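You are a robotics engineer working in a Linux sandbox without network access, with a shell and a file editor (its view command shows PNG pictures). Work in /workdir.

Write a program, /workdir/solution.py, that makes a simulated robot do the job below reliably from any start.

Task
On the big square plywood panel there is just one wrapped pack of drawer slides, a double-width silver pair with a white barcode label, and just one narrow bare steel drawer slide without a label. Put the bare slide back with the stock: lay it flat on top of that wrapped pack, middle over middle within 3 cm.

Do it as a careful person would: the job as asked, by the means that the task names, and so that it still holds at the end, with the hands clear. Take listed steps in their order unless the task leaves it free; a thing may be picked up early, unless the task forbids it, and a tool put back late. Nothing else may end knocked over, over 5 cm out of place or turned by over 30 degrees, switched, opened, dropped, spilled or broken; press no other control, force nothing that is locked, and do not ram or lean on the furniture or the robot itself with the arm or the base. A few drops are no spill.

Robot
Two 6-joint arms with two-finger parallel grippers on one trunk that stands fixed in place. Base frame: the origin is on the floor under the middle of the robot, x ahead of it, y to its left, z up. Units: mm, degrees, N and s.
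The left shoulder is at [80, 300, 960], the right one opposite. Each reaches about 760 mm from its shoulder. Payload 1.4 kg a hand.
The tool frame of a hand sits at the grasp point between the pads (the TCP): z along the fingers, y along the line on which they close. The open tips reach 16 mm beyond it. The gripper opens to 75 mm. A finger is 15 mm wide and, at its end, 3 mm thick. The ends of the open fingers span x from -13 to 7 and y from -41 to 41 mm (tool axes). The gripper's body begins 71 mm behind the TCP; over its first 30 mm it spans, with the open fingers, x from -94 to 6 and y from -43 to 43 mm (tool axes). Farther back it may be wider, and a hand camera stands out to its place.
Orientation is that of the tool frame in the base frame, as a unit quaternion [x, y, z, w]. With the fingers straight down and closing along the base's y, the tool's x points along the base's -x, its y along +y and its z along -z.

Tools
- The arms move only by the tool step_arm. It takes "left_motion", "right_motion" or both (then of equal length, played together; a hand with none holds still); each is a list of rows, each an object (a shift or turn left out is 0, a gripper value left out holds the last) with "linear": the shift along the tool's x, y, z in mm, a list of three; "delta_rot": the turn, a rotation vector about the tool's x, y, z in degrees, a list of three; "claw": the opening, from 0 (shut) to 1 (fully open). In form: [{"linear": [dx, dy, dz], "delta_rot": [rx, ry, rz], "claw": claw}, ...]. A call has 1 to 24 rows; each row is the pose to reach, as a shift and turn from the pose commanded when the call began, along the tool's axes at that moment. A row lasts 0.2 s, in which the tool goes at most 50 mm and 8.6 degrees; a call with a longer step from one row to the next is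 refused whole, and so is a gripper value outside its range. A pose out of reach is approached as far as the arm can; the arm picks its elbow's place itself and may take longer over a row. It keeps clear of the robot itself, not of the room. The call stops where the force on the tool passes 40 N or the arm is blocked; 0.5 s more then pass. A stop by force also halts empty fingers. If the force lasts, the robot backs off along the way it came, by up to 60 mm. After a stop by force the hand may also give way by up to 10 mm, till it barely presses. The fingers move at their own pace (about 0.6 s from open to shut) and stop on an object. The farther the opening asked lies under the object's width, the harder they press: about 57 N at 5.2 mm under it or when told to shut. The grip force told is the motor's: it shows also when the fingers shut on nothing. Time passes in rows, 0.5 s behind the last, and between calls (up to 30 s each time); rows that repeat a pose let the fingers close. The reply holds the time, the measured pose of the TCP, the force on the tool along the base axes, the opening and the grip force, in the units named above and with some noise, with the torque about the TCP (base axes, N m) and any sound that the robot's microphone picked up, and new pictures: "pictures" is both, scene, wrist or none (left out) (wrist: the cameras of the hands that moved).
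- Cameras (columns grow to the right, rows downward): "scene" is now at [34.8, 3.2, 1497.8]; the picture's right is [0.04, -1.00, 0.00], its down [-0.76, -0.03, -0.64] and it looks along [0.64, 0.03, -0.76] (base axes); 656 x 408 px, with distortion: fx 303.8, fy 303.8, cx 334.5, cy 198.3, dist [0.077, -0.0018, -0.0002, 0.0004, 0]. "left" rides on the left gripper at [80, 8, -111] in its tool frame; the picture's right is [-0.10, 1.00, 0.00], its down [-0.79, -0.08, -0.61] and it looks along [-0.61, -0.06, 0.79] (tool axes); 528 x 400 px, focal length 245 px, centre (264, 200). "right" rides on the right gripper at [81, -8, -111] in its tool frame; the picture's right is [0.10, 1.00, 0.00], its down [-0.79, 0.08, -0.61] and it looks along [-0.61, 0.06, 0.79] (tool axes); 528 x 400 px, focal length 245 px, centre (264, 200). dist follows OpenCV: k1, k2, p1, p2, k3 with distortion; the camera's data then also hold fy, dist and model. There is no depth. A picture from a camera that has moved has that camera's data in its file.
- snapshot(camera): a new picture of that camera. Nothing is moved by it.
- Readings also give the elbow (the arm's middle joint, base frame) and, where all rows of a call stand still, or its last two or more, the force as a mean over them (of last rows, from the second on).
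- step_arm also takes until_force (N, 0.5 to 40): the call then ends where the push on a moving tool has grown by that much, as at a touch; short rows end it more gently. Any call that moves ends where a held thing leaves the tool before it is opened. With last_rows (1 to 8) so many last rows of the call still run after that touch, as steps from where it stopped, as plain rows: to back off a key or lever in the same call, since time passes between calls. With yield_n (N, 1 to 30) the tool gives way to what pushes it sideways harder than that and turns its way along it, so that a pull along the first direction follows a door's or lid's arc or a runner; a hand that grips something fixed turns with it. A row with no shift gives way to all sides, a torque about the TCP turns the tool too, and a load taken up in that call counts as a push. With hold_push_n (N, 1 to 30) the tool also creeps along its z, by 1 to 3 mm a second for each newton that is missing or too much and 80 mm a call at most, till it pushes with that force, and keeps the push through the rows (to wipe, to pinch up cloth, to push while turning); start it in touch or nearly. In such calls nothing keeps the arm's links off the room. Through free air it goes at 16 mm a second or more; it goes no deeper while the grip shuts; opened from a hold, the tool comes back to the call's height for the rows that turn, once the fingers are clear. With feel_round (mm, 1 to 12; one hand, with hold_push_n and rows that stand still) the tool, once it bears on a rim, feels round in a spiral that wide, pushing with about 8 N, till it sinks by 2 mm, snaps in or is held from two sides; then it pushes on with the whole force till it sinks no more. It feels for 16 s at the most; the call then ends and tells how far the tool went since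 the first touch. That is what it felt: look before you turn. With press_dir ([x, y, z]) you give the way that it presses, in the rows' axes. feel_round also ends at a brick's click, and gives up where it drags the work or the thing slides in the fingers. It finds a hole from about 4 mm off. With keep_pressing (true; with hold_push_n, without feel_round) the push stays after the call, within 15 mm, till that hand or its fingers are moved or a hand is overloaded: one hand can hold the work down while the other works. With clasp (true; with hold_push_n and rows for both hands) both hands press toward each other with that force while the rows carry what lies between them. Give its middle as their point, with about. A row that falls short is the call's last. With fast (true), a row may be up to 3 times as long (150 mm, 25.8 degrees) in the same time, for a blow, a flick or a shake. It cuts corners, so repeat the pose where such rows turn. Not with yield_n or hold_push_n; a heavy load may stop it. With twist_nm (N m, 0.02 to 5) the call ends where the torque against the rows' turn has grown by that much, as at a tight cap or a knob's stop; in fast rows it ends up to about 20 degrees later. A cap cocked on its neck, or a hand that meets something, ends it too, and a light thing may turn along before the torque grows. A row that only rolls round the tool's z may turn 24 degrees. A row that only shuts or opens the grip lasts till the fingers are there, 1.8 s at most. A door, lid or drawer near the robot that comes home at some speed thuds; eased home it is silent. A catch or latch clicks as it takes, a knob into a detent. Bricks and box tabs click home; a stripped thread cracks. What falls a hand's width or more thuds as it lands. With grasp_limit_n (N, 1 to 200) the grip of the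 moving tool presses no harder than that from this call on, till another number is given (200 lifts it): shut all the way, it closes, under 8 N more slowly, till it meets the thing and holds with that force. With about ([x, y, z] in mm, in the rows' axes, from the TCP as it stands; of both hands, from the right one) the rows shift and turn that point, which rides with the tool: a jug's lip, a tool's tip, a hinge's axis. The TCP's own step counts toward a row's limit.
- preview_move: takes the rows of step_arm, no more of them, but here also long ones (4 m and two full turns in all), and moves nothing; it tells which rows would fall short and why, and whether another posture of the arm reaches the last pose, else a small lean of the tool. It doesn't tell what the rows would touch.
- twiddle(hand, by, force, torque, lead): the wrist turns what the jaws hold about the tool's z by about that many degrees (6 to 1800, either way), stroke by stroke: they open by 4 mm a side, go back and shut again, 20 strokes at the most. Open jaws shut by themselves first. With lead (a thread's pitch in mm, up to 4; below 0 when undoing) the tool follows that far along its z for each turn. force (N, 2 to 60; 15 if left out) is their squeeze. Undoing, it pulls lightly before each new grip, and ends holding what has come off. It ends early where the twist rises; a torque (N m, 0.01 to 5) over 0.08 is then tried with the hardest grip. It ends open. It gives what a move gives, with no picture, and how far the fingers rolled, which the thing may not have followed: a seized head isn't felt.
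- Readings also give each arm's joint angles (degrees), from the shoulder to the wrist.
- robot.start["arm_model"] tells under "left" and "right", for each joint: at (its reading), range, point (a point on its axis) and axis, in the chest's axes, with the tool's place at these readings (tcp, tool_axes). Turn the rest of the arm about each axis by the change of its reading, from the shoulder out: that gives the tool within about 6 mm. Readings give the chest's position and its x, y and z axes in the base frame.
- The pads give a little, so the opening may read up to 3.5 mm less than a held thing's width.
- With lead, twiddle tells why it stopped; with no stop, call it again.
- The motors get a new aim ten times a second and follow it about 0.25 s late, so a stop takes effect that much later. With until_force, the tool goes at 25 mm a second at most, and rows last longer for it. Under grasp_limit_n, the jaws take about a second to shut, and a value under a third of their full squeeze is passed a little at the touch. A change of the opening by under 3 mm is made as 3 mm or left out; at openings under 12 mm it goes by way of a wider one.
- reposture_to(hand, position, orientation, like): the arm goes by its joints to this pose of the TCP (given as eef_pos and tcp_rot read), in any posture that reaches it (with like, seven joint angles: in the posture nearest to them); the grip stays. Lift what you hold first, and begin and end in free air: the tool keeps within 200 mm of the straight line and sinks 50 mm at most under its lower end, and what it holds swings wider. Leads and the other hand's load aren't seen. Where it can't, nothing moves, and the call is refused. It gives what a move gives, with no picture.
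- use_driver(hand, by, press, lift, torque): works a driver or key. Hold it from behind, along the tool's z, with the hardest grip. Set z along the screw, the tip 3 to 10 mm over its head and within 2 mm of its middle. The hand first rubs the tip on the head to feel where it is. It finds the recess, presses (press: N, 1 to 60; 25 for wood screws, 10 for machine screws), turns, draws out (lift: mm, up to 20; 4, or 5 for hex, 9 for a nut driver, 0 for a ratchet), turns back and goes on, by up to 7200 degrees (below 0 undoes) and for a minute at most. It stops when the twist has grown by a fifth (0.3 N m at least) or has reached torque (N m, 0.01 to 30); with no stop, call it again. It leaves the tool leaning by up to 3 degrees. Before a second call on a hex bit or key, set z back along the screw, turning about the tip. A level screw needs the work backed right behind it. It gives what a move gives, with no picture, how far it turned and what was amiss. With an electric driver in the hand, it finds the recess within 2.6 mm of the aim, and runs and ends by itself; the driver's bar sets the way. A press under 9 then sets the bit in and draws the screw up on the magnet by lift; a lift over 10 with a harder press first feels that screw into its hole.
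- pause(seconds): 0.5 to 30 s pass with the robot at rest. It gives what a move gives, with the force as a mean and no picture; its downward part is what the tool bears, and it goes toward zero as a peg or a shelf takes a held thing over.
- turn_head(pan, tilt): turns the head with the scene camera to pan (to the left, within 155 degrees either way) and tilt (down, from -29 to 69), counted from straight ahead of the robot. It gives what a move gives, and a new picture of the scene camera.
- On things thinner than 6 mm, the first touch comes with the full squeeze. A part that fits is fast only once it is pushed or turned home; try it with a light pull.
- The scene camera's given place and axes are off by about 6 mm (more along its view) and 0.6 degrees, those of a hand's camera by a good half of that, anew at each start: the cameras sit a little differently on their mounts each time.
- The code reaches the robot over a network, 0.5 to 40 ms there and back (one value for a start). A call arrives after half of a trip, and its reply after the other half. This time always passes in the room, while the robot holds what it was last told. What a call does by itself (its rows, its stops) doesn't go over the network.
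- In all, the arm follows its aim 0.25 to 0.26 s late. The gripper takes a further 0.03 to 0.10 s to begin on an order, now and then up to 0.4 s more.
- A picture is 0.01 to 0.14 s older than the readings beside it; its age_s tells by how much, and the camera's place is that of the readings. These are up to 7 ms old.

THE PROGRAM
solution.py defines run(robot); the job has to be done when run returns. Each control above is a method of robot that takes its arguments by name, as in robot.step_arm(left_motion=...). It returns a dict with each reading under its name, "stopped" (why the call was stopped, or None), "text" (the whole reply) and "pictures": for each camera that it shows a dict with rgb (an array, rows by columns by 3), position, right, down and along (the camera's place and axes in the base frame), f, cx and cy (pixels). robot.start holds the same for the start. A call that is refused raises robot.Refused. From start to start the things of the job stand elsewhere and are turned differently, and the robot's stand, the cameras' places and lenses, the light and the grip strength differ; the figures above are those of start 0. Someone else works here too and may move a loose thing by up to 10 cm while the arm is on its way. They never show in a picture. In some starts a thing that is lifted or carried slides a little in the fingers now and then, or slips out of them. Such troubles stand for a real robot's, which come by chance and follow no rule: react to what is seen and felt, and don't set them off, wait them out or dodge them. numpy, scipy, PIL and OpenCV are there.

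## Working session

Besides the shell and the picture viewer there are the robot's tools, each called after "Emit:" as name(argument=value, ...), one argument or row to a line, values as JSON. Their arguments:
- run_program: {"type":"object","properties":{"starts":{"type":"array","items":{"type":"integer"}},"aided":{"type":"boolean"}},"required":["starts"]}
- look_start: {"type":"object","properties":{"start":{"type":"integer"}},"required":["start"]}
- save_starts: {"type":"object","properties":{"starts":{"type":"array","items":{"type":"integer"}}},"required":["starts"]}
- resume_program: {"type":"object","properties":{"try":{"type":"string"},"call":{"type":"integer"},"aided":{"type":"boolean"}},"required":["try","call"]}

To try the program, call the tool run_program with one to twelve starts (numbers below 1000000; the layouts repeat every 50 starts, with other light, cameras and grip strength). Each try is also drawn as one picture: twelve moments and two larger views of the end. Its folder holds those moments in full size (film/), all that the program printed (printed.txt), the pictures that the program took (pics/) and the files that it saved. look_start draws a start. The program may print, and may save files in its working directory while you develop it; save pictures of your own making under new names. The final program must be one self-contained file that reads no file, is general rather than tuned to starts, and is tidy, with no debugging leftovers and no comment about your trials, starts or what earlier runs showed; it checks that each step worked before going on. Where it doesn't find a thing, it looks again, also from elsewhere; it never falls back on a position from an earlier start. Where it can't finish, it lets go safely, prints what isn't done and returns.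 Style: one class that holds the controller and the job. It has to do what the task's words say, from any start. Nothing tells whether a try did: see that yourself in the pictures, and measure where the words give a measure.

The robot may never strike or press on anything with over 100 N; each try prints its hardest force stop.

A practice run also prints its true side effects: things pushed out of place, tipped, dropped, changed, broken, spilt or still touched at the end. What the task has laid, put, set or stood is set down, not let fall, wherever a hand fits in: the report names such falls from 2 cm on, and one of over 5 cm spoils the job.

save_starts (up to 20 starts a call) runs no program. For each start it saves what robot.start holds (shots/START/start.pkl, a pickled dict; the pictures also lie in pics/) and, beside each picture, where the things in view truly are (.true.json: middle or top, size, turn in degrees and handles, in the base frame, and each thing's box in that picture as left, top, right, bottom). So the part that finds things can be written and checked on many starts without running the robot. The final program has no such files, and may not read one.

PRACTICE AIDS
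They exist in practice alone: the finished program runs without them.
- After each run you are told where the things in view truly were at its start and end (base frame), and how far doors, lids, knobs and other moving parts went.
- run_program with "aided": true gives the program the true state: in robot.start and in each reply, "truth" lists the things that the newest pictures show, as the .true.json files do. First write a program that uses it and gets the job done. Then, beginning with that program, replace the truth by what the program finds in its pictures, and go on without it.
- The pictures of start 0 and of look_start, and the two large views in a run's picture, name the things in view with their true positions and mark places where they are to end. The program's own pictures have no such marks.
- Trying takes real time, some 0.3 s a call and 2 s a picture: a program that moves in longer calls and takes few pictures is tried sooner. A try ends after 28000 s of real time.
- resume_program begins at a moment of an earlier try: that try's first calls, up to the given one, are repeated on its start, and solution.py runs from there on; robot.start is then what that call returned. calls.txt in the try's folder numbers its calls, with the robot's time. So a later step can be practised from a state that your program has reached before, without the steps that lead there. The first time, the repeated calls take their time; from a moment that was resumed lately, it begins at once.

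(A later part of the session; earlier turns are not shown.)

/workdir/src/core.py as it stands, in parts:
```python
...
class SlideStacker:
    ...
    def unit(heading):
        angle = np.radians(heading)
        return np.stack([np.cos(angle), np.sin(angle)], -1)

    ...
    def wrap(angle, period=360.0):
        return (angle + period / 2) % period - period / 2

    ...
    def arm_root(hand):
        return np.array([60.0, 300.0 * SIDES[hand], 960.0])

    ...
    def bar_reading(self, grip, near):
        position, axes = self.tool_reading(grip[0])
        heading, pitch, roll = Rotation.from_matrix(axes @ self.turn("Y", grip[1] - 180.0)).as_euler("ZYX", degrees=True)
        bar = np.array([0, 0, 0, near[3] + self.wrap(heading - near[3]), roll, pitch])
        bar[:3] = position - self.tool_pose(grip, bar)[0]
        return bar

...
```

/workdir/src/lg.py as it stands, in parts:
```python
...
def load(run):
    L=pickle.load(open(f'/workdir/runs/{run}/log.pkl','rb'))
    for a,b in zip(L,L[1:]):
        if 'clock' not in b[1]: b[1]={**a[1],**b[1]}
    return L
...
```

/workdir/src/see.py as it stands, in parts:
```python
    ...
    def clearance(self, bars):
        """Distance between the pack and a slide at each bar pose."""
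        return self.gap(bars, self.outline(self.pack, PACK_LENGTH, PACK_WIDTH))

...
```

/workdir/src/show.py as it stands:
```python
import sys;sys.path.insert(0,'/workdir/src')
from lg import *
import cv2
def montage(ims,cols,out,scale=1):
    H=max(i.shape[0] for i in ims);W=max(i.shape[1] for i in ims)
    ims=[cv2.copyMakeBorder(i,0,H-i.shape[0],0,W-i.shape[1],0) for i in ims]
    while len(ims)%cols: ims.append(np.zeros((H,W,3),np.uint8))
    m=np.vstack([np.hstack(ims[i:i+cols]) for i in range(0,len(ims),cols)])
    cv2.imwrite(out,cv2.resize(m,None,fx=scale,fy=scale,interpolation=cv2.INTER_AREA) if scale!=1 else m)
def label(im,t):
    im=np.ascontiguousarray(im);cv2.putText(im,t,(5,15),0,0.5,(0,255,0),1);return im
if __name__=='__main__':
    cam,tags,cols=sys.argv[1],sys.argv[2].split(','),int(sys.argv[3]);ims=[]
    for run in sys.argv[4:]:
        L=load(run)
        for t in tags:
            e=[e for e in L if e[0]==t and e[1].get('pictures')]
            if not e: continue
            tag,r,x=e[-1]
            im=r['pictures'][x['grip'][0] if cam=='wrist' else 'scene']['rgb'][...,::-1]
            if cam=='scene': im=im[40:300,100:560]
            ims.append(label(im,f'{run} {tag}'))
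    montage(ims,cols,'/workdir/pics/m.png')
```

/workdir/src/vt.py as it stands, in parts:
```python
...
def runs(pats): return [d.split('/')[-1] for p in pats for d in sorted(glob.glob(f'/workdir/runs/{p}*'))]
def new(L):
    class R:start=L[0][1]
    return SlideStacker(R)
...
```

```bash
cd /workdir/src; cat job.py; echo ------; cat dev.py; echo ------; cat drop.py; echo -----; cat c9.py; echo ----; cat summ.py; ls /workdir /workdir/*/ | head -80
```

```text
    # ------------------------------------------------------------------ the job

    def reach_over(self, grip, bar, opening):
        """Bring the empty hand over a bar pose on the slide; gives the trim that lands it there."""
        hand = grip[0]
        high = self.tool_pose(grip, self.hover(grip, bar, HOVER + 45))
        self.transit(hand, np.clip(self.joints(hand, *high)[0], JOINT_LOW, JOINT_HIGH), claw=opening / 75.0)
        trim = self.settle(grip, self.hover(grip, bar, HOVER), pictures="both")
        moved = self.disturbed()
        if not moved:
            self.sight_slide(hand, bar[:2] + grip[2] * self.unit(bar[3]))
        self.note("hover", grip, bar)
        if moved:
            raise Retry("something on the panel has been moved")
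        return trim * [1, 1, 0, 1, 1, 1] + self.stack(*self.sight_error, 0, 0, 0, 0)

    def take(self, grip, bar):
        """Grip the slide; gives how far from the bar pose the readings put it."""
        self.touch_down(grip, bar + self.reach_over(grip, bar, 75.0))
        self.set_fingers(grip[0], 0.0)
        self.held, self.laid = grip, False
        self.note("grip", grip, bar)
        if abs(self.reply[grip[0] + "_grip_width"] - SLIDE_WIDTH) > 3.5:
            raise Retry("the fingers missed the slide")
        return (self.bar_reading(grip, bar) - bar) * [1, 1, 0, 1, 0, 0]

    def let_go(self, hand):
        """Open the fingers a little, so that the slide settles flat, and draw them out along themselves."""
        self.set_fingers(hand, max(55.0, min(self.reply[hand + "_grip_width"] + 8, 75.0)))
        self.held, self.load = None, 0.0
        position, axes = self.aim[hand]
        away = np.array([0, 0, 1.0]) - axes[:, 2]
        away /= np.linalg.norm(away)
        self.play(hand, [self.motor_aim(hand, position + way * away, axes, 0.0) for way in (15, 30, 45, 65)], step=10.0)

    def shift(self, grip, start, goal):
        """Move the slide to a better place on the panel."""
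        error = self.take(grip, start)
        way = np.linspace(start, goal, int(np.linalg.norm((goal - start)[:2]) / 15) + 2) + error
        way[:, 2] = start[2]
        way[:-1] = [self.off_edge(bar) for bar in way[:-1]]
        way = np.array([self.hover(grip, bar, 16) for bar in way])
        load = SLIDE_WEIGHT * 250 / (250 + abs(grip[2]))
        self.move(grip, way[:1], load, step=8.0)
        self.move(grip, way[1:], load, step=16.0)
        trim = self.settle(grip, way[-1], load) * [1, 1, 0, 1, 1, 1]
        self.note("shifted", grip, goal)
        self.touch_down(grip, goal + error + trim)
        self.let_go(grip[0])

    def lay(self, grip, start, goal):
        """Carry the slide over the pack and set it down there; back to its place if the pack has gone."""
        error = self.take(grip, start)
        way = self.route(grip, start + error, goal + error)
        lift = np.argmax(way[:, 2] > way[-1, 2] - 1) + 1
        self.move(grip, way[1:lift], SLIDE_WEIGHT, step=10.0)
        self.move(grip, way[lift:], SLIDE_WEIGHT, step=30.0, pictures="scene")
        if not self.holding(grip[0]):
            raise Retry("the slide has left the fingers")
        moved = self.disturbed(way[-1] - error)
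        self.note("over", grip, way[-1])
        if moved:
            self.move(grip, way[lift - 1:-1][::-1], SLIDE_WEIGHT, step=30.0)
            self.touch_down(grip, start + error)
        else:
            self.touch_down(grip, goal + error)
            self.laid = self.holding(grip[0])
        self.note("set", grip, goal + error)
        self.let_go(grip[0])

    def drag(self, way):
        """Press the shut fingertips on the slide's middle and draw it across the panel by way."""
        way = way * (1 + DRAG_SLACK / np.linalg.norm(way))
        found = self.pointer(self.stack(*(self.slide[:2] + np.outer([0, 1], way)).T, self.slide[2] + SLIDE_HEIGHT))
        if found is None:
            raise Retry("the slide is out of reach")
        grip, (bar, _) = found
        command = self.touch_down(grip, bar + self.reach_over(grip, bar, 0.0))
        self.laid = False
        self.move(grip, command, -DRAG_PRESS, step=20.0)
        end = self.bar_reading(grip, bar)[:2] + way
        for _ in range(3):
            rest = end - self.bar_reading(grip, bar)[:2]
            if rest @ way < 4 * np.linalg.norm(way):
                break
            command[:2] += rest
            self.move(grip, command, -DRAG_PRESS, step=10.0)
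        self.note("dragged", grip, bar)
        bar[:3] = self.bar_reading(grip, bar)[:3]
        self.move(grip, [bar, bar + [0, 0, 20, 0, 0, 0], self.hover(grip, bar, 60)], 0.0, step=20.0)

    def recover(self):
        """After a step has failed: set down what the fingers still hold, and open them."""
        grip, self.load = self.held, 0.0
        if grip is None:
            return
        if self.holding(grip[0]):
            bar = self.bar_reading(grip, self.slide)
            bar[2], bar[5] = min(bar[2], PANEL_Z), 0
            with contextlib.suppress(Retry):
                self.touch_down(grip, bar)
        self.let_go(grip[0])

    def advance(self):
        """Do the next useful thing; False if there is none."""
        cost, step = self.plan()
        way = self.drag_way()
        self.tell(cost, step, way)
        if way is not None and (step is None or (abs(step[2][4]) >= 8 and np.linalg.norm(way) >= 20)):
            self.drag(way)
        elif step is not None:
            step[0](*step[1:])
        return way is not None or step is not None

    def work(self):
        for rounds_left in range(ROUNDS, -1, -1):
            try:
                self.recover()
                self.survey()
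                miss = self.slide[:2] - self.pack[:2]
                if self.laid and self.slide[2] == PACK_TOP:
                    if np.linalg.norm(miss) < TOLERANCE:
                        print(f"Done: the slide lies on the pack, {np.linalg.norm(miss):.0f} mm from its middle.")
                        return
                    self.lay_error = np.clip(self.lay_error + 0.6 * miss, -15, 15)
                if not rounds_left or not self.advance():
                    break
            except (Retry, self.robot.Refused) as problem:
                print("Trying again:", problem)
        print("Not done: the slide has not been laid on the middle of the pack.")
------


import pickle
np.set_printoptions(precision=1, suppress=True, linewidth=200)


class Spy:
    def __init__(self, robot):
        self.robot, self.start, self.log, self.Refused = robot, robot.start, [["start", robot.start, None]], robot.Refused

    def __getattr__(self, name):
        def call(**kw):
            reply = getattr(self.robot, name)(**kw)
            self.log.append([name, reply, None])
            return reply
        return call


class Dev(SlideStacker):
    def truth(self, name):
        for t in self.reply.get("truth", []):
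            if t["name"] == name:
                return t

    def note(self, tag, grip, bar):
        self.robot.log[-1][0] = tag
        self.robot.log[-1][2] = dict(grip=grip, bar=bar.copy(), read=self.bar_reading(grip, bar), aim=self.aim[grip[0]], slide=self.slide, pack=self.pack)
        t = self.truth("drawer slide") if self.reply.get("pictures") else None
        if tag == "hover":
            print(f" hover n{self.count} w{self.sight_error.round().astype(int)}/{self.match:.2f}")
        if tag == "over":
            print(f" over n{self.count}", *([f"foot {t['foot_top_z'][0]:.0f} z {t['centre'][2]:.0f}"] if t else []))

    def tell(self, cost, step, way):
        print(" plan", np.round(cost), *([step[0].__name__, step[1][:3], int(step[2][4]), step[3][[0, 1, 3, 4]].astype(int)] if step else []), "" if way is None else f"DRAG {way}")

    def locate(self, view):
        self.robot.log[-1][0] = "survey"
        super().locate(view)
        s, p = (self.truth(n) for n in ("drawer slide", "wrapped drawer slide pack"))
        out = f"S {self.slide[:4].astype(int)} m{self.match:.2f} e{self.inside_edge(self.slide):.0f} gap {self.clearance(self.slide):.0f} miss {(self.slide - self.pack)[:2].astype(int)}"
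        if s and p:
            true = np.array(s["centre"][:2]) - p["centre"][:2]
            out += f" TRUE {true.astype(int)} z{s['centre'][2]:.0f} t{s['tilt']} yaw{self.wrap(s['yaw'] - p['yaw'], 180):.0f} abs{(self.slide[:2] - s['centre'][:2]).astype(int)}"
        print(out.replace("[ ", "[").replace("  ", " "))


def run(robot):
    spy = Spy(robot)
    try:
        Dev(spy).work()
    finally:
        pickle.dump(spy.log, open("log.pkl", "wb"))
------


class Drop(Dev):
    dropped = False

    def lay(self, grip, start, goal):
        if self.dropped:
            return super().lay(grip, start, goal)
        self.dropped = True
        key = int(self.truth("wrapped drawer slide pack")["centre"][0])
        distance = DROPS.get(key, [0, 25, 40, 55, 70, 80, 95][key % 7])
        error = self.take(grip, start)
        way = self.route(grip, start + error, goal + error)
        lift = np.argmax(way[:, 2] > way[-1, 2] - 1) + 1
        across = np.abs((way - way[-1])[:, :2] @ self.unit(goal[3] + 90))
        last = max(np.argmax(across <= distance + 0.1), lift)
        self.move(grip, way[1:lift], SLIDE_WEIGHT, step=10.0)
        self.move(grip, way[lift:last + 1], SLIDE_WEIGHT, step=30.0, pictures="scene")
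        print("FORCED DROP at", distance, round(across[last]), "z", self.truth("drawer slide")["centre"][2])
        self.set_fingers(grip[0], 60.0)
        self.aim[grip[0]] = self.tool_reading(grip[0])
        self.held = None
        raise Retry("forced")


DROPS = {564: 75, 756: 0, 763: 50, 575: 0, 627: 50, 612: 40, 515: 80, 770: 75}


def run(robot):
    spy = Spy(robot)
    try:
        Drop(spy).work()
    finally:
        pickle.dump(spy.log, open("log.pkl", "wb"))
-----
from vt import *
L=load(sys.argv[1]);j=new(L);n=0
for i,(t,r,x) in enumerate(L):
    if t=='hover' and not x['grip'][3]:
        n+=1
        if n not in eval(sys.argv[2]): continue
        g,b=x['grip'],x['bar'];print('--',i,g,b,tr(r,'drawer slide'))
        for t2,r2,x2 in L[i:i+9]:
            j.reply=r2;print('  ',t2,j.bar_reading(g,b)-b,r2[g[0]+'_force'],r2[g[0]+'_joint angles'],r2['stopped'])
            if t2=='dragged' or r2['stopped']: break
----
import sys,glob,re;sys.path.insert(0,'/workdir/src')
for d in sorted(glob.glob(f'/workdir/runs/{sys.argv[1]}_*'),key=lambda d:int(d.split('start')[-1])):
    print('==',d.split('/')[-1],' | '.join(open(d+'/printed.txt').read().strip().split('\n'))[:int(sys.argv[2]) if len(sys.argv)>2 else 600])
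/workdir:
base.py
edges.json
feas.py
feas2.py
feas3.py
kin.py
mk.py
mont.py
pics
runs
shots
solution.py
src
start0
tab.py
vis0.py

/workdir/pics/:
a.png
m.png
m0.png
m1.png
m12.png
m18.png
m24.png
m30.png
m36.png
m6.png

/workdir/runs/:
002_start1
004_start8
005_start25
006_start8
007_start14
008_start14
009_start1
009_start3
010_start12
010_start16
010_start17
010_start2
010_start25
010_start37
011_start0
011_start17
011_start25
011_start30
011_start34
011_start37
011_start4
011_start5
012_start0
012_start3
013_start10
013_start11
013_start13
013_start14
013_start15
013_start18
013_start19
013_start20
013_start6
013_start7
013_start8
013_start9
014_start17
015_start37
015_start67
016_start17
016_start18
016_start21
016_start22
016_start23
016_start24
016_start34
016_start37
017_start52
017_start53
```

```bash
cd /workdir/src; cat vt.py; cat v3.py; cat lg.py; cat /workdir/runs/017_start72/printed.txt; ls /workdir/runs/017_start72 /workdir/runs/017_start72/film; python c9.py 017_start72 '[1,2,3,4,8,9]'
```

```text
import sys,glob,time,types;sys.path.insert(0,'/workdir/src');sys.path.insert(0,'/workdir')
from show import *
M=types.ModuleType('M');exec(open('/workdir/src/core.py').read()+open('/workdir/src/see.py').read()+open('/workdir/src/job.py').read(),M.__dict__)
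globals().update({k:v for k,v in M.__dict__.items() if not k.startswith('__')})
def tr(r,name):
    t=[q for q in r.get('truth',[]) if q['name']==name]
    return np.array([*t[0]['centre'][:2],t[0]['yaw']]) if t else None
def err(b,t):
    return np.array([b[0]-t[0],b[1]-t[1],(b[3]-t[2]+90)%180-90])
def runs(pats): return [d.split('/')[-1] for p in pats for d in sorted(glob.glob(f'/workdir/runs/{p}*'))]
def new(L):
    class R:start=L[0][1]
    return SlideStacker(R)
if __name__=='__main__':
  for run in runs(sys.argv[1:]):
    L=load(run);j=new(L);out=run[4:]
    for i,(tag,r,x) in enumerate(L):
        j.reply=r
        if tag=='survey':
            t0=time.time();v=j.read_scene();ok=j.locate(v)
            es,ep=err(j.slide,tr(r,'drawer slide')),err(j.pack,tr(r,'wrapped drawer slide pack'))
            out+=f" | {'' if ok else 'FAIL '}{'ON' if j.slide[2]>940 else 'S'}{(es-ep).round().astype(int)} m{j.match:.2f}"+(f" P{ep.round().astype(int)} e{j.edge[0]:.0f} o{len(j.obstacles)}" if out.count('|')==0 else '')
        elif tag=='hover' and x['grip'][3]:
            out+=f" h:{j.disturbed(j.read_scene())} w{j.beside_slide(x['grip'],x['bar'])}/{j.match:.2f}"
    print(out.replace('[ ','[').replace('  ',' '))
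from vt import *
ims=[]
for a in sys.argv[1:]:
    run,tag,k=(a.split(':')+['survey','0'][len(a.split(':'))-1:])[:3]
    L=load(run);j=new(L);n=-1
    for t,r,x in L:
        j.reply=r
        if t==tag: n+=1
        if t=='survey' or (t==tag and n==int(k)):
            v=j.read_scene()
            if t=='survey':
                try: j.locate(v)
                except Retry as e: print(e)
        if t==tag and n==int(k): break
    E=j.slide_evidence(v) if tag=='survey' else v['steel']
    print(a,j.pack,j.slide,getattr(j,'match',None),tr(r,'drawer slide'),tr(r,'wrapped drawer slide pack'))
    rgb=v['rgb'][...,::-1].copy();rgb[~v['open'],0]//=2
    for b,sz in((j.slide,SLIDE_SIZE),(j.pack,PACK_SIZE)):
        if b is not None:
            m=j.covered(v,b,sz,0).astype(np.uint8);rgb[(cv2.dilate(m,np.ones((3,3)))-m)>0]=(0,0,255)
    Ec=cv2.applyColorMap(((E+1)*127).astype(np.uint8),cv2.COLORMAP_TURBO)
    if tag!='survey': Ec[v['steel']*j.surveyed['steel']<-0.5]=(255,0,255)
    ims+=[label(rgb[40:300,30:630],a),Ec[40:300,30:630]]
montage(ims,2 if len(ims)<13 else 4,'/workdir/pics/m.png',1.1 if len(ims)<13 else 0.8)
import pickle,sys,numpy as np
sys.path.insert(0,'/workdir/src')
np.set_printoptions(precision=1,suppress=True,linewidth=200)
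def load(run):
    L=pickle.load(open(f'/workdir/runs/{run}/log.pkl','rb'))
    for a,b in zip(L,L[1:]):
        if 'clock' not in b[1]: b[1]={**a[1],**b[1]}
    return L
if __name__=='__main__':
    L=load(sys.argv[1]);h=sys.argv[2]
    for i in range(int(sys.argv[3]),int(sys.argv[4])+1):
        tag,r,x=L[i]
        t=[(q['centre'],q['yaw'],q['tilt']) for q in r.get('truth',[]) if q['name']=='drawer slide'] if r.get('pictures') else ''
        print(i,tag,r['clock'],r[h+'_eef_pos'],r[h+'_joint angles'],'F',r[h+'_force'],r[h+'_grip_width'],r['stopped'],t,[l for l in r['text'].split('\n') if 'sound' in l or 'reach' in l or 'heard' in l])
S [368 -124 932  90] m0.67 e47 gap 182 miss [-256 -282] TRUE [-261 -282] z938 t0 yaw-24 abs[2 0]
 plan 18.0 lay ('left', 35, 0) 0 [624 157 -64  18] DRAG [10.   0.1]
 hover n0 w[-6  0]/0.75
Trying again: stopped in row 15 (left hand): the held thing left the tool; the commanded pose is now the measured one
S [520 36 932 104] m0.60 e203 gap 30 miss [-104 -121] TRUE [-109 -121] z938 t0 yaw-11 abs[2 0]
 plan 18.0 lay ('left', 35, 0) 0 [624 157 -64  18] DRAG [-33.9  -8.6]
 hover n0 w[-4  0]/0.82
Trying again: stopped in row 10 (left hand): the held thing left the tool; the commanded pose is now the measured one
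S [606 139 947 112] m0.81 e291 gap 0 miss [-18 -18] TRUE [-21 -16] z953 t0 yaw-2 abs[0 -2]
 plan 49.0 lay ('left', 35, 0) 8 [624 158 -64  18] DRAG [-120.   -50.1]
 hover n0 w[-4  0]/0.81
S [562 128 932 114] m0.85 e246 gap 0 miss [-63 -29] TRUE [-61 -31] z947 t23 yaw0 abs[-4 1]
 plan inf DRAG [-72.6 -33.6]
 hover n0 w[-4  0]/0.85
S [562 127 932 114] m0.85 e247 gap 1 miss [-62 -31] TRUE [-61 -31] z947 t23 yaw0 abs[-4 0]
 plan inf DRAG [-72.6 -33.7]
 hover n0 w[-4  0]/0.85
S [562 127 932 114] m0.85 e247 gap 1 miss [-62 -31] TRUE [-61 -31] z946 t23 yaw0 abs[-4 0]
 plan inf DRAG [-72.5 -33.8]
 hover n0 w[-4  0]/0.85
Trying again: stopped in row 6 (left hand): the force on the tool passed its limit at 40 N (the readings are from after the stop); the commanded pose is now the measured one
S [562 126 932 114] m0.84 e247 gap 1 miss [-63 -32] TRUE [-61 -31] z946 t22 yaw0 abs[-4 0]
 plan inf DRAG [-72.5 -33.8]
 hover n0 w[-4  0]/0.84
S [560 127 932 114] m0.83 e245 gap 2 miss [-64 -31] TRUE [-62 -32] z946 t22 yaw0 abs[-5 1]
 plan inf DRAG [-72.6 -33.7]
 hover n0 w[-4  0]/0.83
S [559 126 932 115] m0.81 e244 gap 4 miss [-66 -32] TRUE [-64 -33] z946 t21 yaw0 abs[-4 1]
 plan inf DRAG [-72.4 -34. ]
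 hover n0 w[-4  0]/0.81
S [558 126 932 115] m0.79 e243 gap 5 miss [-67 -31] TRUE [-65 -33] z946 t20 yaw0 abs[-4 1]
 plan inf DRAG [-67.9 -31.8]
 hover n0 w[-4  0]/0.79
S [558 123 932 115] m0.79 e243 gap 6 miss [-66 -34] TRUE [-65 -33] z946 t20 yaw0 abs[-4 -1]
 plan inf DRAG [-67.9 -31.8]
 hover n0 w[-4  0]/0.79
S [560 128 932 115] m0.95 e245 gap 2 miss [-64 -30] TRUE [-66 -34] z938 t0 yaw0 abs[-1 4]
 plan inf DRAG [-72.5 -33.9]
 hover n0 w[-4  0]/0.95
S [560 124 932 115] m0.95 e245 gap 3 miss [-64 -34] TRUE [-68 -35] z938 t0 yaw0 abs[0 1]
 plan inf DRAG [-72.3 -34.2]
 hover n0 w[-4  0]/0.95
S [558 123 932 115] m0.95 e243 gap 5 miss [-66 -35] TRUE [-69 -36] z938 t0 yaw0 abs[0 1]
 plan inf DRAG [-72.3 -34.3]
 hover n0 w[-4  0]/0.95
S [554 122 932 115] m0.95 e239 gap 7 miss [-70 -36] TRUE [-73 -38] z938 t0 yaw1 abs[0 2]
 plan inf DRAG [-67.5 -32.7]
 hover n0 w[1 3]/0.90
S [541 112 932 115] m0.55 e226 gap 23 miss [-83 -45] TRUE [-84 -43] z938 t0 yaw1 abs[-2 -2]
 plan 46.0 shift ('left', 15, -110) 0 [532  86 -64   0] DRAG [-54.1 -25.9]
 hover n0 w[2 3]/1.07
S [534 91 932 116] m0.56 e218 gap 37 miss [-90 -67] TRUE [-94 -68] z938 t0 yaw1 abs[0 1]
 plan 18.0 lay ('left', 35, 0) 0 [625 158 -64  18] DRAG [-44.9 -22.1]
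 hover n0 w[-4  1]/0.94
Trying again: stopped in row 11 (left hand): the held thing left the tool; the commanded pose is now the measured one
S [533 94 932 116] m0.58 e218 gap 34 miss [-91 -63] TRUE [-95 -65] z938 t0 yaw2 abs[0 1]
 plan 18.0 lay ('left', 35, 0) 0 [625 158 -64  18] DRAG [-44.7 -22.4]
 hover n0 w[-3  1]/0.93
 over n0 foot 964 z 986
S [616 149 947 114] m0.93 e302 gap 0 miss [-8 -9] TRUE [-11 -7] z953 t0 yaw-1 abs[0 -1]
Done: the slide lies on the pack, 13 mm from its middle.
/workdir/runs/017_start72:
calls.txt
film
film.png
log.pkl
pics
printed.txt
solution.py

/workdir/runs/017_start72/film:
00_0s.png
01_48s.png
02_86s.png
03_139s.png
04_190s.png
05_238s.png
06_317s.png
07_381s.png
08_444s.png
09_510s.png
10_570s.png
11_612s.png
-- 42 ('left', 0, 0, 0.0) [ 606.7  139.6  960.  -106.4   30.     0. ] [606. 142. 112.]
   hover [ 0.2 -0.1 40.   0.1  1.8  0.1] [-11.9, 5.2, -5.1] [21.4, 40.4, 0.0, 50.4, 57.5, 92.8, -85.8] None
   step_arm [-2.4  1.4 11.3 -0.1 -0.4 -0. ] [-2.5, 1.3, -1.3] [21.2, 40.7, 0.0, 55.3, 54.5, 92.4, -85.8] None
   step_arm [-2.2 -1.   3.9 -0.   0.4  0.2] [8.5, -2.6, 5.3] [21.5, 39.8, 0.0, 58.9, 51.0, 92.7, -85.7] None
   step_arm [-0.2 -0.4  3.3  0.   1.2  0.1] [4.2, -0.6, 5.4] [21.4, 39.3, 0.0, 60.2, 49.4, 92.8, -85.7] None
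   step_arm [-0.4 -0.7  3.3  0.   1.2  0.1] [-5.1, 1.2, -0.1] [21.4, 39.4, 0.0, 60.2, 49.4, 92.8, -85.7] None
   step_arm [-0.2 -0.   2.7  0.1  1.   0.1] [-11.5, 4.0, 0.8] [21.4, 39.6, 0.0, 59.9, 49.7, 92.7, -85.6] None
   dragged [-146.1  -54.3  -24.5   -0.2   -4.    -0.1] [5.6, -3.5, 1.0] [36.5, 19.7, 0.0, 93.6, 42.0, 98.5, -71.9] None
-- 57 ('left', 0, 0, 0.0) [562.1 128.9 945.   71.2 -18.    0. ] [567. 127. 114.]
   hover [-0.8  0.2 41.7  0.  -5.7 -0. ] [-11.3, 3.4, -5.0] [13.7, 37.9, 0.0, 53.8, 64.8, 87.9, 85.4] None
   step_arm [-3.8  1.3 12.6  0.2 -0.   0.2] [-11.4, 3.1, -3.7] [13.8, 43.5, 0.0, 48.9, 69.7, 88.3, 85.3] None
   step_arm [-4.3  1.2  8.5  0.  -0.5  0.1] [5.2, -0.9, 8.4] [13.8, 42.3, 0.0, 52.0, 67.3, 88.3, 85.3] None
   step_arm [-4.5  1.2  8.5  0.  -0.3  0.1] [-8.7, 4.2, -0.1] [13.8, 42.5, 0.0, 51.6, 67.6, 88.3, 85.3] None
   step_arm [-4.5  1.6  8.   0.  -0.3 -0.1] [-3.3, 2.2, 4.8] [13.8, 42.5, 0.0, 51.7, 67.6, 88.4, 85.3] None
   step_arm [-83.5 -31.1  -8.7   1.3   0.6  -2. ] [6.8, -1.0, 1.5] [22.0, 25.3, 0.0, 82.1, 55.3, 93.2, 93.6] None
   dragged [-94.7 -38.9  -8.9   1.1   0.9  -2. ] [6.8, -0.5, 2.7] [23.6, 24.0, 0.0, 83.9, 55.2, 93.6, 95.1] None
-- 71 ('left', 0, 0, 0.0) [562.5 127.  945.   71.  -18.    0. ] [567. 127. 114.]
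   hover [-0.2  1.2 43.5 -0.1 -6.2 -0.1] [-5.3, 1.7, -2.0] [13.7, 37.6, 0.0, 53.9, 64.3, 87.9, 85.1] None
   step_arm [-3.6  1.4 12.3  0.2 -0.  -0.1] [1.7, 0.4, 1.2] [14.0, 43.9, 0.0, 48.3, 69.8, 88.6, 85.4] None
   step_arm [-3.   0.6  9.2  0.  -0.9 -0.2] [-6.5, 1.4, 2.8] [14.1, 42.2, 0.0, 52.2, 66.6, 88.6, 85.4] None
   step_arm [-3.1  0.5  9.5  0.  -0.9 -0.1] [-7.6, 2.2, -0.6] [14.1, 42.5, 0.0, 51.7, 67.0, 88.6, 85.4] None
   step_arm [-3.   0.8  9.2  0.  -0.8 -0.2] [4.8, -1.0, 7.5] [14.1, 42.6, 0.0, 51.4, 67.3, 88.7, 85.4] None
   step_arm [-84.6 -33.2  -8.3   1.4   0.4  -2.1] [6.5, -0.5, 3.5] [22.6, 25.4, 0.0, 82.1, 55.2, 93.4, 94.0] None
   dragged [-92.7 -39.5  -8.8   1.2   0.7  -2.1] [7.0, -0.8, 5.3] [23.8, 24.6, 0.0, 83.2, 55.2, 93.8, 95.2] None
-- 85 ('left', 0, 0, 0.0) [562.5 127.  945.   71.  -18.    0. ] [567. 127. 114.]
   hover [-1.2  0.9 41.3 -0.1 -5.8  0.1] [-6.3, 1.9, -2.0] [13.8, 37.9, 0.0, 53.9, 64.6, 87.8, 85.2] None
   step_arm [-4.4  1.  12.5 -0.1  0.1  0.2] [1.7, -1.0, 0.2] [14.0, 43.9, 0.0, 48.1, 70.2, 88.2, 85.2] None
   step_arm [-4.   1.2  9.  -0.1 -0.6  0.3] [3.7, -0.8, 7.9] [13.9, 42.7, 0.0, 51.3, 67.5, 88.2, 85.2] None
   step_arm [-4.2  1.1  9.  -0.1 -0.5  0.2] [-6.9, 2.0, 0.8] [14.0, 42.7, 0.0, 51.2, 67.6, 88.2, 85.2] None
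   step_arm [-4.2  1.6  8.3 -0.1 -0.2 -0. ] [-9.8, 2.7, 1.4] [14.0, 43.1, 0.0, 50.6, 68.2, 88.4, 85.2] None
   step_arm [-29.8 -11.8  -7.4   0.8   0.1  -0.8] [-0.3, -0.3, -0.4] [16.8, 36.3, 0.0, 65.3, 60.5, 90.3, 88.3] stopped in row 6 (left hand): the force on the tool passed its limit at 40 N (the readings are from after the stop); the commanded pose is now the measured one
-- 142 ('left', 0, 0, 0.0) [ 558.3  126.6  945.  -109.2   18.     0. ] [563. 125. 114.]
   hover [-0.2  0.1 42.8 -0.   4.   0.2] [-0.1, 0.3, 1.4] [24.3, 39.8, 0.0, 49.5, 68.7, 92.1, -85.3] None
   step_arm [-2.9  0.1 16.6 -0.1  0.5  0. ] [1.1, -0.2, 1.9] [24.3, 42.5, 0.0, 49.9, 69.2, 91.6, -85.3] None
   step_arm [-4.4  0.5  8.3 -0.1  0.4  0.1] [-2.3, 0.3, 4.8] [24.4, 41.5, 0.0, 53.4, 66.7, 91.7, -85.2] None
   step_arm [-4.8 -0.2  8.5 -0.3  0.4  0.1] [-9.0, 3.9, -0.3] [24.5, 41.5, 0.0, 53.4, 66.8, 91.7, -85.2] None
   step_arm [-4.6  0.3  8.5 -0.1  0.4  0.1] [4.8, -2.9, 8.3] [24.3, 41.5, 0.0, 53.4, 66.8, 91.6, -85.2] None
   step_arm [-84.5 -32.5 -10.3   0.5  -1.5   0.9] [6.1, -1.7, 0.1] [33.4, 28.9, 0.0, 77.4, 57.9, 95.0, -76.2] None
   dragged [-89.8 -37.8 -10.6   0.5  -1.7   1.2] [3.6, -0.9, 2.0] [34.4, 28.9, 0.0, 77.4, 58.3, 95.4, -75.1] None
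-- 157 ('left', 0, 0, 0.0) [ 558.4  123.9  945.  -109.5   18.     0. ] [563. 125. 114.]
   hover [-0.9 -0.8 40.3 -0.2  3.7  0. ] [-7.6, 4.6, -3.1] [24.7, 40.1, 0.0, 49.6, 68.7, 91.8, -85.4] None
   step_arm [-3.5  0.1 15.2 -0.3  0.4 -0.1] [-2.6, 0.5, -0.4] [24.5, 42.9, 0.0, 49.4, 69.5, 91.4, -85.4] None
   step_arm [-3.9 -0.1  8.  -0.3  0.6 -0.1] [-10.0, 3.9, 0.5] [24.5, 41.7, 0.0, 53.2, 66.6, 91.4, -85.4] None
   step_arm [-4.1 -0.5  8.3 -0.3  0.3 -0.1] [-7.3, 3.3, 0.5] [24.6, 42.1, 0.0, 52.4, 67.2, 91.4, -85.4] None
   step_arm [-4.7 -1.5  7.8 -0.4  0.4 -0.1] [-9.2, 2.9, 1.7] [24.7, 42.2, 0.0, 52.3, 67.3, 91.4, -85.4] None
   step_arm [-83.4 -33.2 -10.3   0.2  -1.6   1.1] [6.0, -2.1, 3.5] [33.7, 29.6, 0.0, 76.3, 58.4, 95.1, -76.3] None
   dragged [-90.1 -39.3 -10.5   0.5  -1.9   1.4] [3.0, 0.6, 1.4] [34.9, 29.6, 0.0, 76.4, 58.9, 95.6, -74.9] None
```

```bash
cd /workdir/src; cat > d1.py <<'EOF'
from vt import *
def T(r):
    t=[q for q in r.get('truth',[]) if q['name']=='drawer slide']
    return t[0] if t else None
for run in runs(sys.argv[1:]):
    L=load(run);j=new(L)
    for i,(t,r,x) in enumerate(L):
        if t=='hover' and not x['grip'][3]:
            g,b=x['grip'],x['bar'];t0=T(r);sl=x['slide'];j.pack=x['pack']
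            ks=[k for k in range(i+1,min(i+12,len(L))) if L[k][0]=='dragged']
            ss=[k for k in range(i+1,len(L)) if L[k][0]=='survey']
            if not ks or not ss or t0 is None: continue
            t1=T(L[ss[0]][1])
            rd=[]
            for k in range(i,ks[0]+1):
                j.reply=L[k][1];rd.append(j.bar_reading(g,b)-b)
            rd=np.array(rd);n=j.unit(sl[3]+90);n=n*np.sign(n@rd[-1,:2])
            k0=max(k for k in range(len(rd)) if np.linalg.norm(rd[k,:2]-rd[1,:2])<9)
            mv=(np.array(t1['centre'][:2])-t0['centre'][:2])@n
            land=(rd[k0,:2]+b[:2]-t0['centre'][:2])@n
            print(run[4:],g[0][0],f"z{t0['centre'][2]:.0f} t{t0['tilt']:2} gap{j.clearance(sl):4.0f} roll{b[4]:4.0f} skew{j.wrap(b[3]-sl[3],180):4.0f} land{land:4.0f} z0{rd[k0,2]:5.1f} z1{rd[-1,2]:5.1f} went{(rd[-1,:2]-rd[k0,:2])@n:4.0f} moved{mv:4.0f} dyaw{j.wrap(t1['yaw']-t0['yaw'],180):4.0f} dir{n} F0 {L[i+k0][1][g[0]+'_force']} F1 {L[ks[0]][1][g[0]+'_force']}")
EOF
python d1.py 015 016 017
```

```text
start37 r z938 t 0 gap 103 roll  24 skew  17 land   1 z0 -3.5 z1 -5.5 went  57 moved  41 dyaw   6 dir[-1.  0.] F0 [4.7, 0.4, 7.6] F1 [7.1, 0.0, 3.1]
start37 l z938 t 0 gap  28 roll  33 skew -21 land  -4 z0 -6.5 z1 -7.8 went 108 moved  93 dyaw   0 dir[-1.  -0.2] F0 [-7.7, 1.8, 1.6] F1 [6.8, -0.3, 2.8]
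start52 l z953 t 0 gap   0 roll  66 skew  -9 land  -4 z0-15.3 z1-42.6 went 151 moved  39 dyaw  -2 dir[-1.   0.1] F0 [-1.9, 0.6, 4.4] F1 [4.2, -1.2, -0.7]
start52 l z948 t29 gap   0 roll  51 skew  -7 land  -0 z0 -5.7 z1-25.7 went 147 moved  27 dyaw   2 dir[-1.   0.2] F0 [-0.1, -1.0, 7.1] F1 [4.4, -1.7, 1.5]
start52 l z938 t 0 gap   0 roll -45 skew -13 land   3 z0-14.4 z1-14.3 went 136 moved 129 dyaw  -4 dir[-1.   0.1] F0 [5.5, -0.8, 5.9] F1 [7.2, -0.2, 3.0]
start52 l z938 t 0 gap 137 roll  18 skew  12 land   6 z0 -7.3 z1-10.7 went  39 moved  29 dyaw   0 dir[-1.   0.3] F0 [-4.1, 1.2, 5.1] F1 [6.6, -1.7, 4.4]
start53 r z938 t 0 gap   4 roll  45 skew  19 land  -2 z0-11.6 z1-25.6 went 159 moved 124 dyaw   9 dir[-1.  -0.1] F0 [-11.0, -3.9, 1.8] F1 [3.4, 1.2, 1.8]
start53 r z938 t 0 gap 145 roll  15 skew   8 land   4 z0 -5.1 z1 -8.9 went  44 moved  29 dyaw   4 dir[-1.  -0.3] F0 [-1.4, -1.1, 5.5] F1 [7.3, 2.2, 4.5]
start53 r z953 t 0 gap   0 roll  66 skew  14 land  -1 z0-13.9 z1-30.8 went 144 moved 134 dyaw   2 dir[-1.  -0.1] F0 [-3.7, -1.1, 4.6] F1 [8.4, 1.9, 1.2]
start53 r z938 t 0 gap  80 roll  33 skew  16 land  -1 z0 -9.1 z1-12.6 went 133 moved 116 dyaw  -5 dir[-1.  -0.1] F0 [2.8, 0.6, 5.2] F1 [6.5, 1.2, 1.3]
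start53 r z938 t 0 gap  68 roll  30 skew  23 land  -2 z0 -8.8 z1-12.5 went 117 moved 101 dyaw   5 dir[-1. -0.] F0 [-6.8, -2.5, 2.3] F1 [9.1, 1.9, 2.9]
start62 l z938 t 0 gap  45 roll  12 skew -19 land   5 z0 -2.9 z1 -5.1 went  43 moved  28 dyaw  -3 dir[-1. -0.] F0 [4.2, -1.5, 7.9] F1 [6.8, -2.2, 4.8]
start62 l z949 t10 gap   0 roll  42 skew   7 land  -2 z0  8.9 z1 -2.3 went 147 moved 125 dyaw   5 dir[-0.9  0.4] F0 [7.8, -3.4, 6.6] F1 [1.9, -3.4, 1.4]
start62 l z938 t 0 gap  87 roll  15 skew   7 land   5 z0 -3.7 z1 -5.2 went  87 moved  75 dyaw   1 dir[-0.9  0.3] F0 [2.6, -1.5, 9.2] F1 [6.8, -2.0, 4.4]
start68 r z938 t 0 gap   5 roll  18 skew  32 land -15 z0  3.0 z1 -9.1 went  73 moved  12 dyaw   1 dir[-1. -0.] F0 [4.2, 2.7, 7.9] F1 [1.7, 0.9, 3.6]
start72 l z953 t 0 gap   0 roll  30 skew -39 land   1 z0  2.7 z1-24.5 went 155 moved  42 dyaw   2 dir[-0.9 -0.4] F0 [-11.5, 4.0, 0.8] F1 [5.6, -3.5, 1.0]
start72 l z947 t23 gap   0 roll -18 skew -44 land   7 z0  8.0 z1 -8.9 went  99 moved   0 dyaw   0 dir[-0.9 -0.4] F0 [-3.3, 2.2, 4.8] F1 [6.8, -0.5, 2.7]
start72 l z947 t23 gap   1 roll -18 skew -44 land   6 z0  9.2 z1 -8.8 went  98 moved   0 dyaw   0 dir[-0.9 -0.4] F0 [4.8, -1.0, 7.5] F1 [7.0, -0.8, 5.3]
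start72 l z946 t22 gap   1 roll  18 skew -44 land   8 z0  9.2 z1-10.4 went  95 moved   1 dyaw   0 dir[-0.9 -0.4] F0 [5.1, -3.1, 7.1] F1 [6.5, -2.8, 3.3]
start72 l z946 t22 gap   2 roll  18 skew -44 land   7 z0  9.2 z1-10.3 went  94 moved   2 dyaw   0 dir[-0.9 -0.4] F0 [0.4, -0.9, 6.0] F1 [6.2, -3.8, 2.5]
start72 l z946 t21 gap   4 roll  18 skew -44 land   7 z0  8.4 z1-10.6 went  98 moved   1 dyaw   0 dir[-0.9 -0.4] F0 [3.8, -2.5, 8.0] F1 [5.0, -0.7, 2.3]
start72 l z946 t20 gap   5 roll  18 skew -44 land   8 z0  8.5 z1-10.6 went  93 moved   0 dyaw   0 dir[-0.9 -0.4] F0 [4.8, -2.9, 8.3] F1 [3.6, -0.9, 2.0]
start72 l z946 t20 gap   6 roll  18 skew -45 land   9 z0  7.8 z1-10.5 went  93 moved   1 dyaw   0 dir[-0.9 -0.4] F0 [-9.2, 2.9, 1.7] F1 [3.0, 0.6, 1.4]
start72 l z938 t 0 gap   2 roll -18 skew -44 land   3 z0  3.0 z1 -8.5 went  99 moved   2 dyaw   0 dir[-0.9 -0.4] F0 [-6.9, 2.4, 2.8] F1 [7.8, 0.7, 8.2]
start72 l z938 t 0 gap   3 roll -18 skew -45 land   2 z0  3.5 z1 -8.2 went  98 moved   1 dyaw   0 dir[-0.9 -0.4] F0 [-0.6, 1.1, 4.5] F1 [6.7, 0.7, 4.1]
start72 l z938 t 0 gap   5 roll  18 skew -45 land   5 z0  1.8 z1-10.6 went  97 moved   4 dyaw   1 dir[-0.9 -0.4] F0 [-6.9, 2.7, 2.2] F1 [4.8, -1.8, 2.9]
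start72 l z938 t 0 gap   7 roll  18 skew -46 land  -2 z0  2.3 z1-10.3 went  95 moved  12 dyaw   0 dir[-0.9 -0.4] F0 [2.0, -1.1, 6.4] F1 [9.7, -3.6, 2.6]
```

```bash
cd /workdir/src; cat > d2.py <<'EOF'
from vt import *
def T(r,n='drawer slide'):
    t=[q for q in r.get('truth',[]) if q['name']==n]
    return t[0] if t else None
rows=[]
for run in runs(sys.argv[1:]):
    L=load(run);j=new(L)
    for i,(t,r,x) in enumerate(L):
        if t=='grip': gx=x;gi=i
        if t=='over': ox=x
        if t=='set' and x.get('pack') is not None:
            ss=[k for k in range(i+1,len(L)) if L[k][0]=='survey']
            if not ss: continue
            s,p=T(L[ss[0]][1]),T(L[ss[0]][1],'wrapped drawer slide pack')
            if not s or not p: continue
            g=x['grip'];e=gx['read']-gx['bar'];goal=x['bar'].copy();goal[:2]-=e[:2]
            hov=[k for k in range(gi) if L[k][0]=='hover'][-1]
            s0,p0=T(L[hov][1]),T(L[hov][1],'wrapped drawer slide pack')
            miss=np.array(s['centre'][:2])-p['centre'][:2]
            planned=goal[:2]-x['pack'][:2]
            rd=(x['read']-x['bar'])[:2];ro=(ox['read']-ox['bar'])[:2]
            vis=(x['slide'][:2]-x['pack'][:2])-(np.array(s0['centre'][:2])-p['centre'][:2]) if s0 else np.zeros(2)
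            out=p['centre'][:2]-j.arm_root(g[0])[:2];out/=np.linalg.norm(out);tan=np.array([-out[1],out[0]])
            trav=(goal-gx['bar'])[:2];tan*=np.sign(tan@trav)
            B=np.array([out,tan])
            rest=miss-planned-rd+vis
            rows.append([goal[4],*(B@(miss-planned)),*(B@rd),*(B@ro),*(B@rest)])
            print(f"{run[4:]:9}{g[0][0]} lean{g[1]:4} roll{goal[4]:4.0f} turn{goal[3]-gx['bar'][3]:4.0f} trav{B@trav} miss{B@miss} plan{B@planned} read{B@rd} over{B@ro} vis{B@vis} rest{B@rest}".replace('[ ','[').replace('  ',' '))
rows=np.array(rows);print(len(rows),'mean',rows.mean(0),'\nsd',rows.std(0))
EOF
python d2.py 013 015 016 017
```

```text
start10 r lean 35 roll -24 turn  6 trav[327.5 153.7] miss[0.2 -1.4] plan[0. 0.] read[0.5 2.4] over[-5.5 -1.1] vis[0. 0.] rest[-0.3 -3.8]
start11 l lean 35 roll  4 turn  4 trav[72.6 371.9] miss[-0.5 -2.2] plan[0. 0.] read[-2.9 1. ] over[-1.6 2.4] vis[0. 0.] rest[2.4 -3.1]
start13 r lean -25 roll 34 turn 13 trav[338.8 108.4] miss[-7.2 10.4] plan[0. 0.] read[-3.7 0.3] over[-8.3 1. ] vis[0. 0.] rest[-3.5 10.1]
start14 l lean 10 roll 26 turn -10 trav[222.2 84.7] miss[-7.3 0.3] plan[0. 0.] read[-4.9 -0.6] over[-6.9 0.7] vis[0. 0.] rest[-2.4 0.8]
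start15 r lean 35 roll -34 turn  0 trav[335.7 165.7] miss[1.4 7.9] plan[0. 0.] read[-2.1 4.6] over[-6.6 0.8] vis[0. 0.] rest[3.6 3.3]
start19 l lean 35 roll 16 turn 13 trav[110.7 263.1] miss[5.2 -6.4] plan[0. 0.] read[-0.5 -0.9] over[-3.1 -0.2] vis[0. 0.] rest[5.8 -5.5]
start20 l lean 35 roll 26 turn 18 trav[167.1 353.8] miss[-2.9 -6.6] plan[0. 0.] read[-1.6 -0.9] over[-5.1 2.3] vis[0. 0.] rest[-1.3 -5.8]
start6  r lean -20 roll 16 turn  5 trav[149.9 11.2] miss[-13.  -0.4] plan[0. 0.] read[-6.  1.2] over[-5.9 1.4] vis[0. 0.] rest[-7. -1.6]
start7  l lean 35 roll 28 turn  5 trav[138.1 261.4] miss[1.9 -5.8] plan[0. 0.] read[-0.2 0.5] over[-0.7 3.9] vis[0. 0.] rest[2.1 -6.3]
start8  l lean 30 roll 26 turn  4 trav[200. 355.8] miss[ 0.2 -16.1] plan[0. 0.] read[2.6 1.2] over[-1.1 4.4] vis[0. 0.] rest[-2.3 -17.3]
start9  r lean -20 roll 28 turn  8 trav[241. 106.8] miss[-6.1 3.4] plan[0. 0.] read[-3.6 1.8] over[-6.  0.5] vis[0. 0.] rest[-2.5 1.7]
start17 l lean 35 roll 54 turn -11 trav[163.1 117.1] miss[ 2.7 -11.7] plan[0. 0.] read[2.6 -3.2] over[-3.6 -3.2] vis[3.2 5.9] rest[3.4 -2.7]
start18 l lean 35 roll 20 turn  1 trav[99.4 102.9] miss[-9.4 0.2] plan[0. 0.] read[-7.2 0.1] over[-6.4 -1.6] vis[3.3 1.8] rest[1.1 1.9]
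start21 l lean 35 roll 20 turn -3 trav[150.1 408.1] miss[-1.3 -14.1] plan[0. 0.] read[-0.4 8.4] over[-0.6 6.1] vis[-0.4 10.3] rest[-1.4 -12.1]
start22 l lean 35 roll 16 turn 24 trav[180.1 336.8] miss[-14.5 -7.8] plan[0. 0.] read[-5.3 -0.8] over[-3.2 -0.7] vis[4.6 0.2] rest[-4.7 -6.8]
start23 l lean 35 roll 14 turn -1 trav[51.7 248.4] miss[-3.5 -4.7] plan[-0. -0.] read[-4.6 -0.8] over[-3.5 1.4] vis[-2.  2.8] rest[-0.9 -1.1]
start24 l lean 30 roll 26 turn -13 trav[120.2 256.5] miss[-2.5 -15.4] plan[0. 0.] read[2.1 -1.8] over[-1.7 2.9] vis[2.8 5.7] rest[-1.8 -8. ]
start34 r lean 35 roll 48 turn -88 trav[404.5 161.5] miss[3.6 2. ] plan[0. 0.] read[-1.2 -1.3] over[-7.3 -0. ] vis[-9.3 1.8] rest[-4.4 5. ]
start37 l lean 25 roll 68 turn -26 trav[272.6  5. ] miss[-11.6 -3.1] plan[-12.  -0.1] read[1.2 -1.2] over[-2.1 -0.5] vis[-5.  1.9] rest[-5.8 0.1]
start52 l lean 20 roll -66 turn  8 trav[258.9 119.8] miss[-17.6 -2.9] plan[0. 0.] read[-0.9 0. ] over[-3.9 0.1] vis[-3.6 5.7] rest[-20.4  2.7]
start53 r lean -5 roll 66 turn -11 trav[272.7 35.1] miss[-22.5 -0.3] plan[0. 0.] read[-0.6 1.5] over[-6.9 1.6] vis[0.6 -0.1] rest[-21.3 -1.9]
start53 r lean 25 roll -68 turn  3 trav[279.7 64.9] miss[2.9 -7.4] plan[13.6 -0.8] read[-0.9 -1.9] over[-3.9 -2.7] vis[0.1 0.7] rest[-9.7 -4. ]
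start62 l lean -15 roll 58 turn -14 trav[289.4  6.4] miss[-2.5 2.6] plan[0. 0.] read[-1.3 2.9] over[-5.1 3.3] vis[-0.4 4.9] rest[-1.6 4.6]
start68 l lean 35 roll 22 turn -4 trav[100.7 53.7] miss[-8.1 -0.2] plan[-0. -0.] read[-9.9 -1. ] over[-6.6 -1.6] vis[-1.6 -1.3] rest[0.3 -0.4]
start71 l lean 35 roll 20 turn -3 trav[142.6 407.7] miss[-1.4 -12.1] plan[-0. -0.] read[-2.4 3.7] over[-2.1 3.1] vis[0.3 5.4] rest[ 1.3 -10.4]
start72 l lean 35 roll 18 turn -1 trav[73. 84.1] miss[-9. -9.5] plan[0. 0.] read[-3.6 -2.5] over[-6.3 -0.8] vis[3.4 2. ] rest[-2. -5.]
start74 l lean -10 roll -28 turn -1 trav[121.7 82.7] miss[-5. -11.] plan[0. 0.] read[-1.9 -0.9] over[-1.5 1.8] vis[3.6 6.3] rest[0.5 -3.7]
start84 l lean 15 roll  0 turn -10 trav[53.7 179.8] miss[-4.2 -4. ] plan[0. 0.] read[-1.4 2.4] over[-3.1 0.9] vis[7.3 0.9] rest[4.4 -5.6]
28 mean [15.5 -4.8 -4.1 -2.1  0.5 -4.2  0.9 -2.4 -2.7] 
sd [33.1  6.5  6.5  2.9  2.4  2.2  2.1  6.1  5.6]
```

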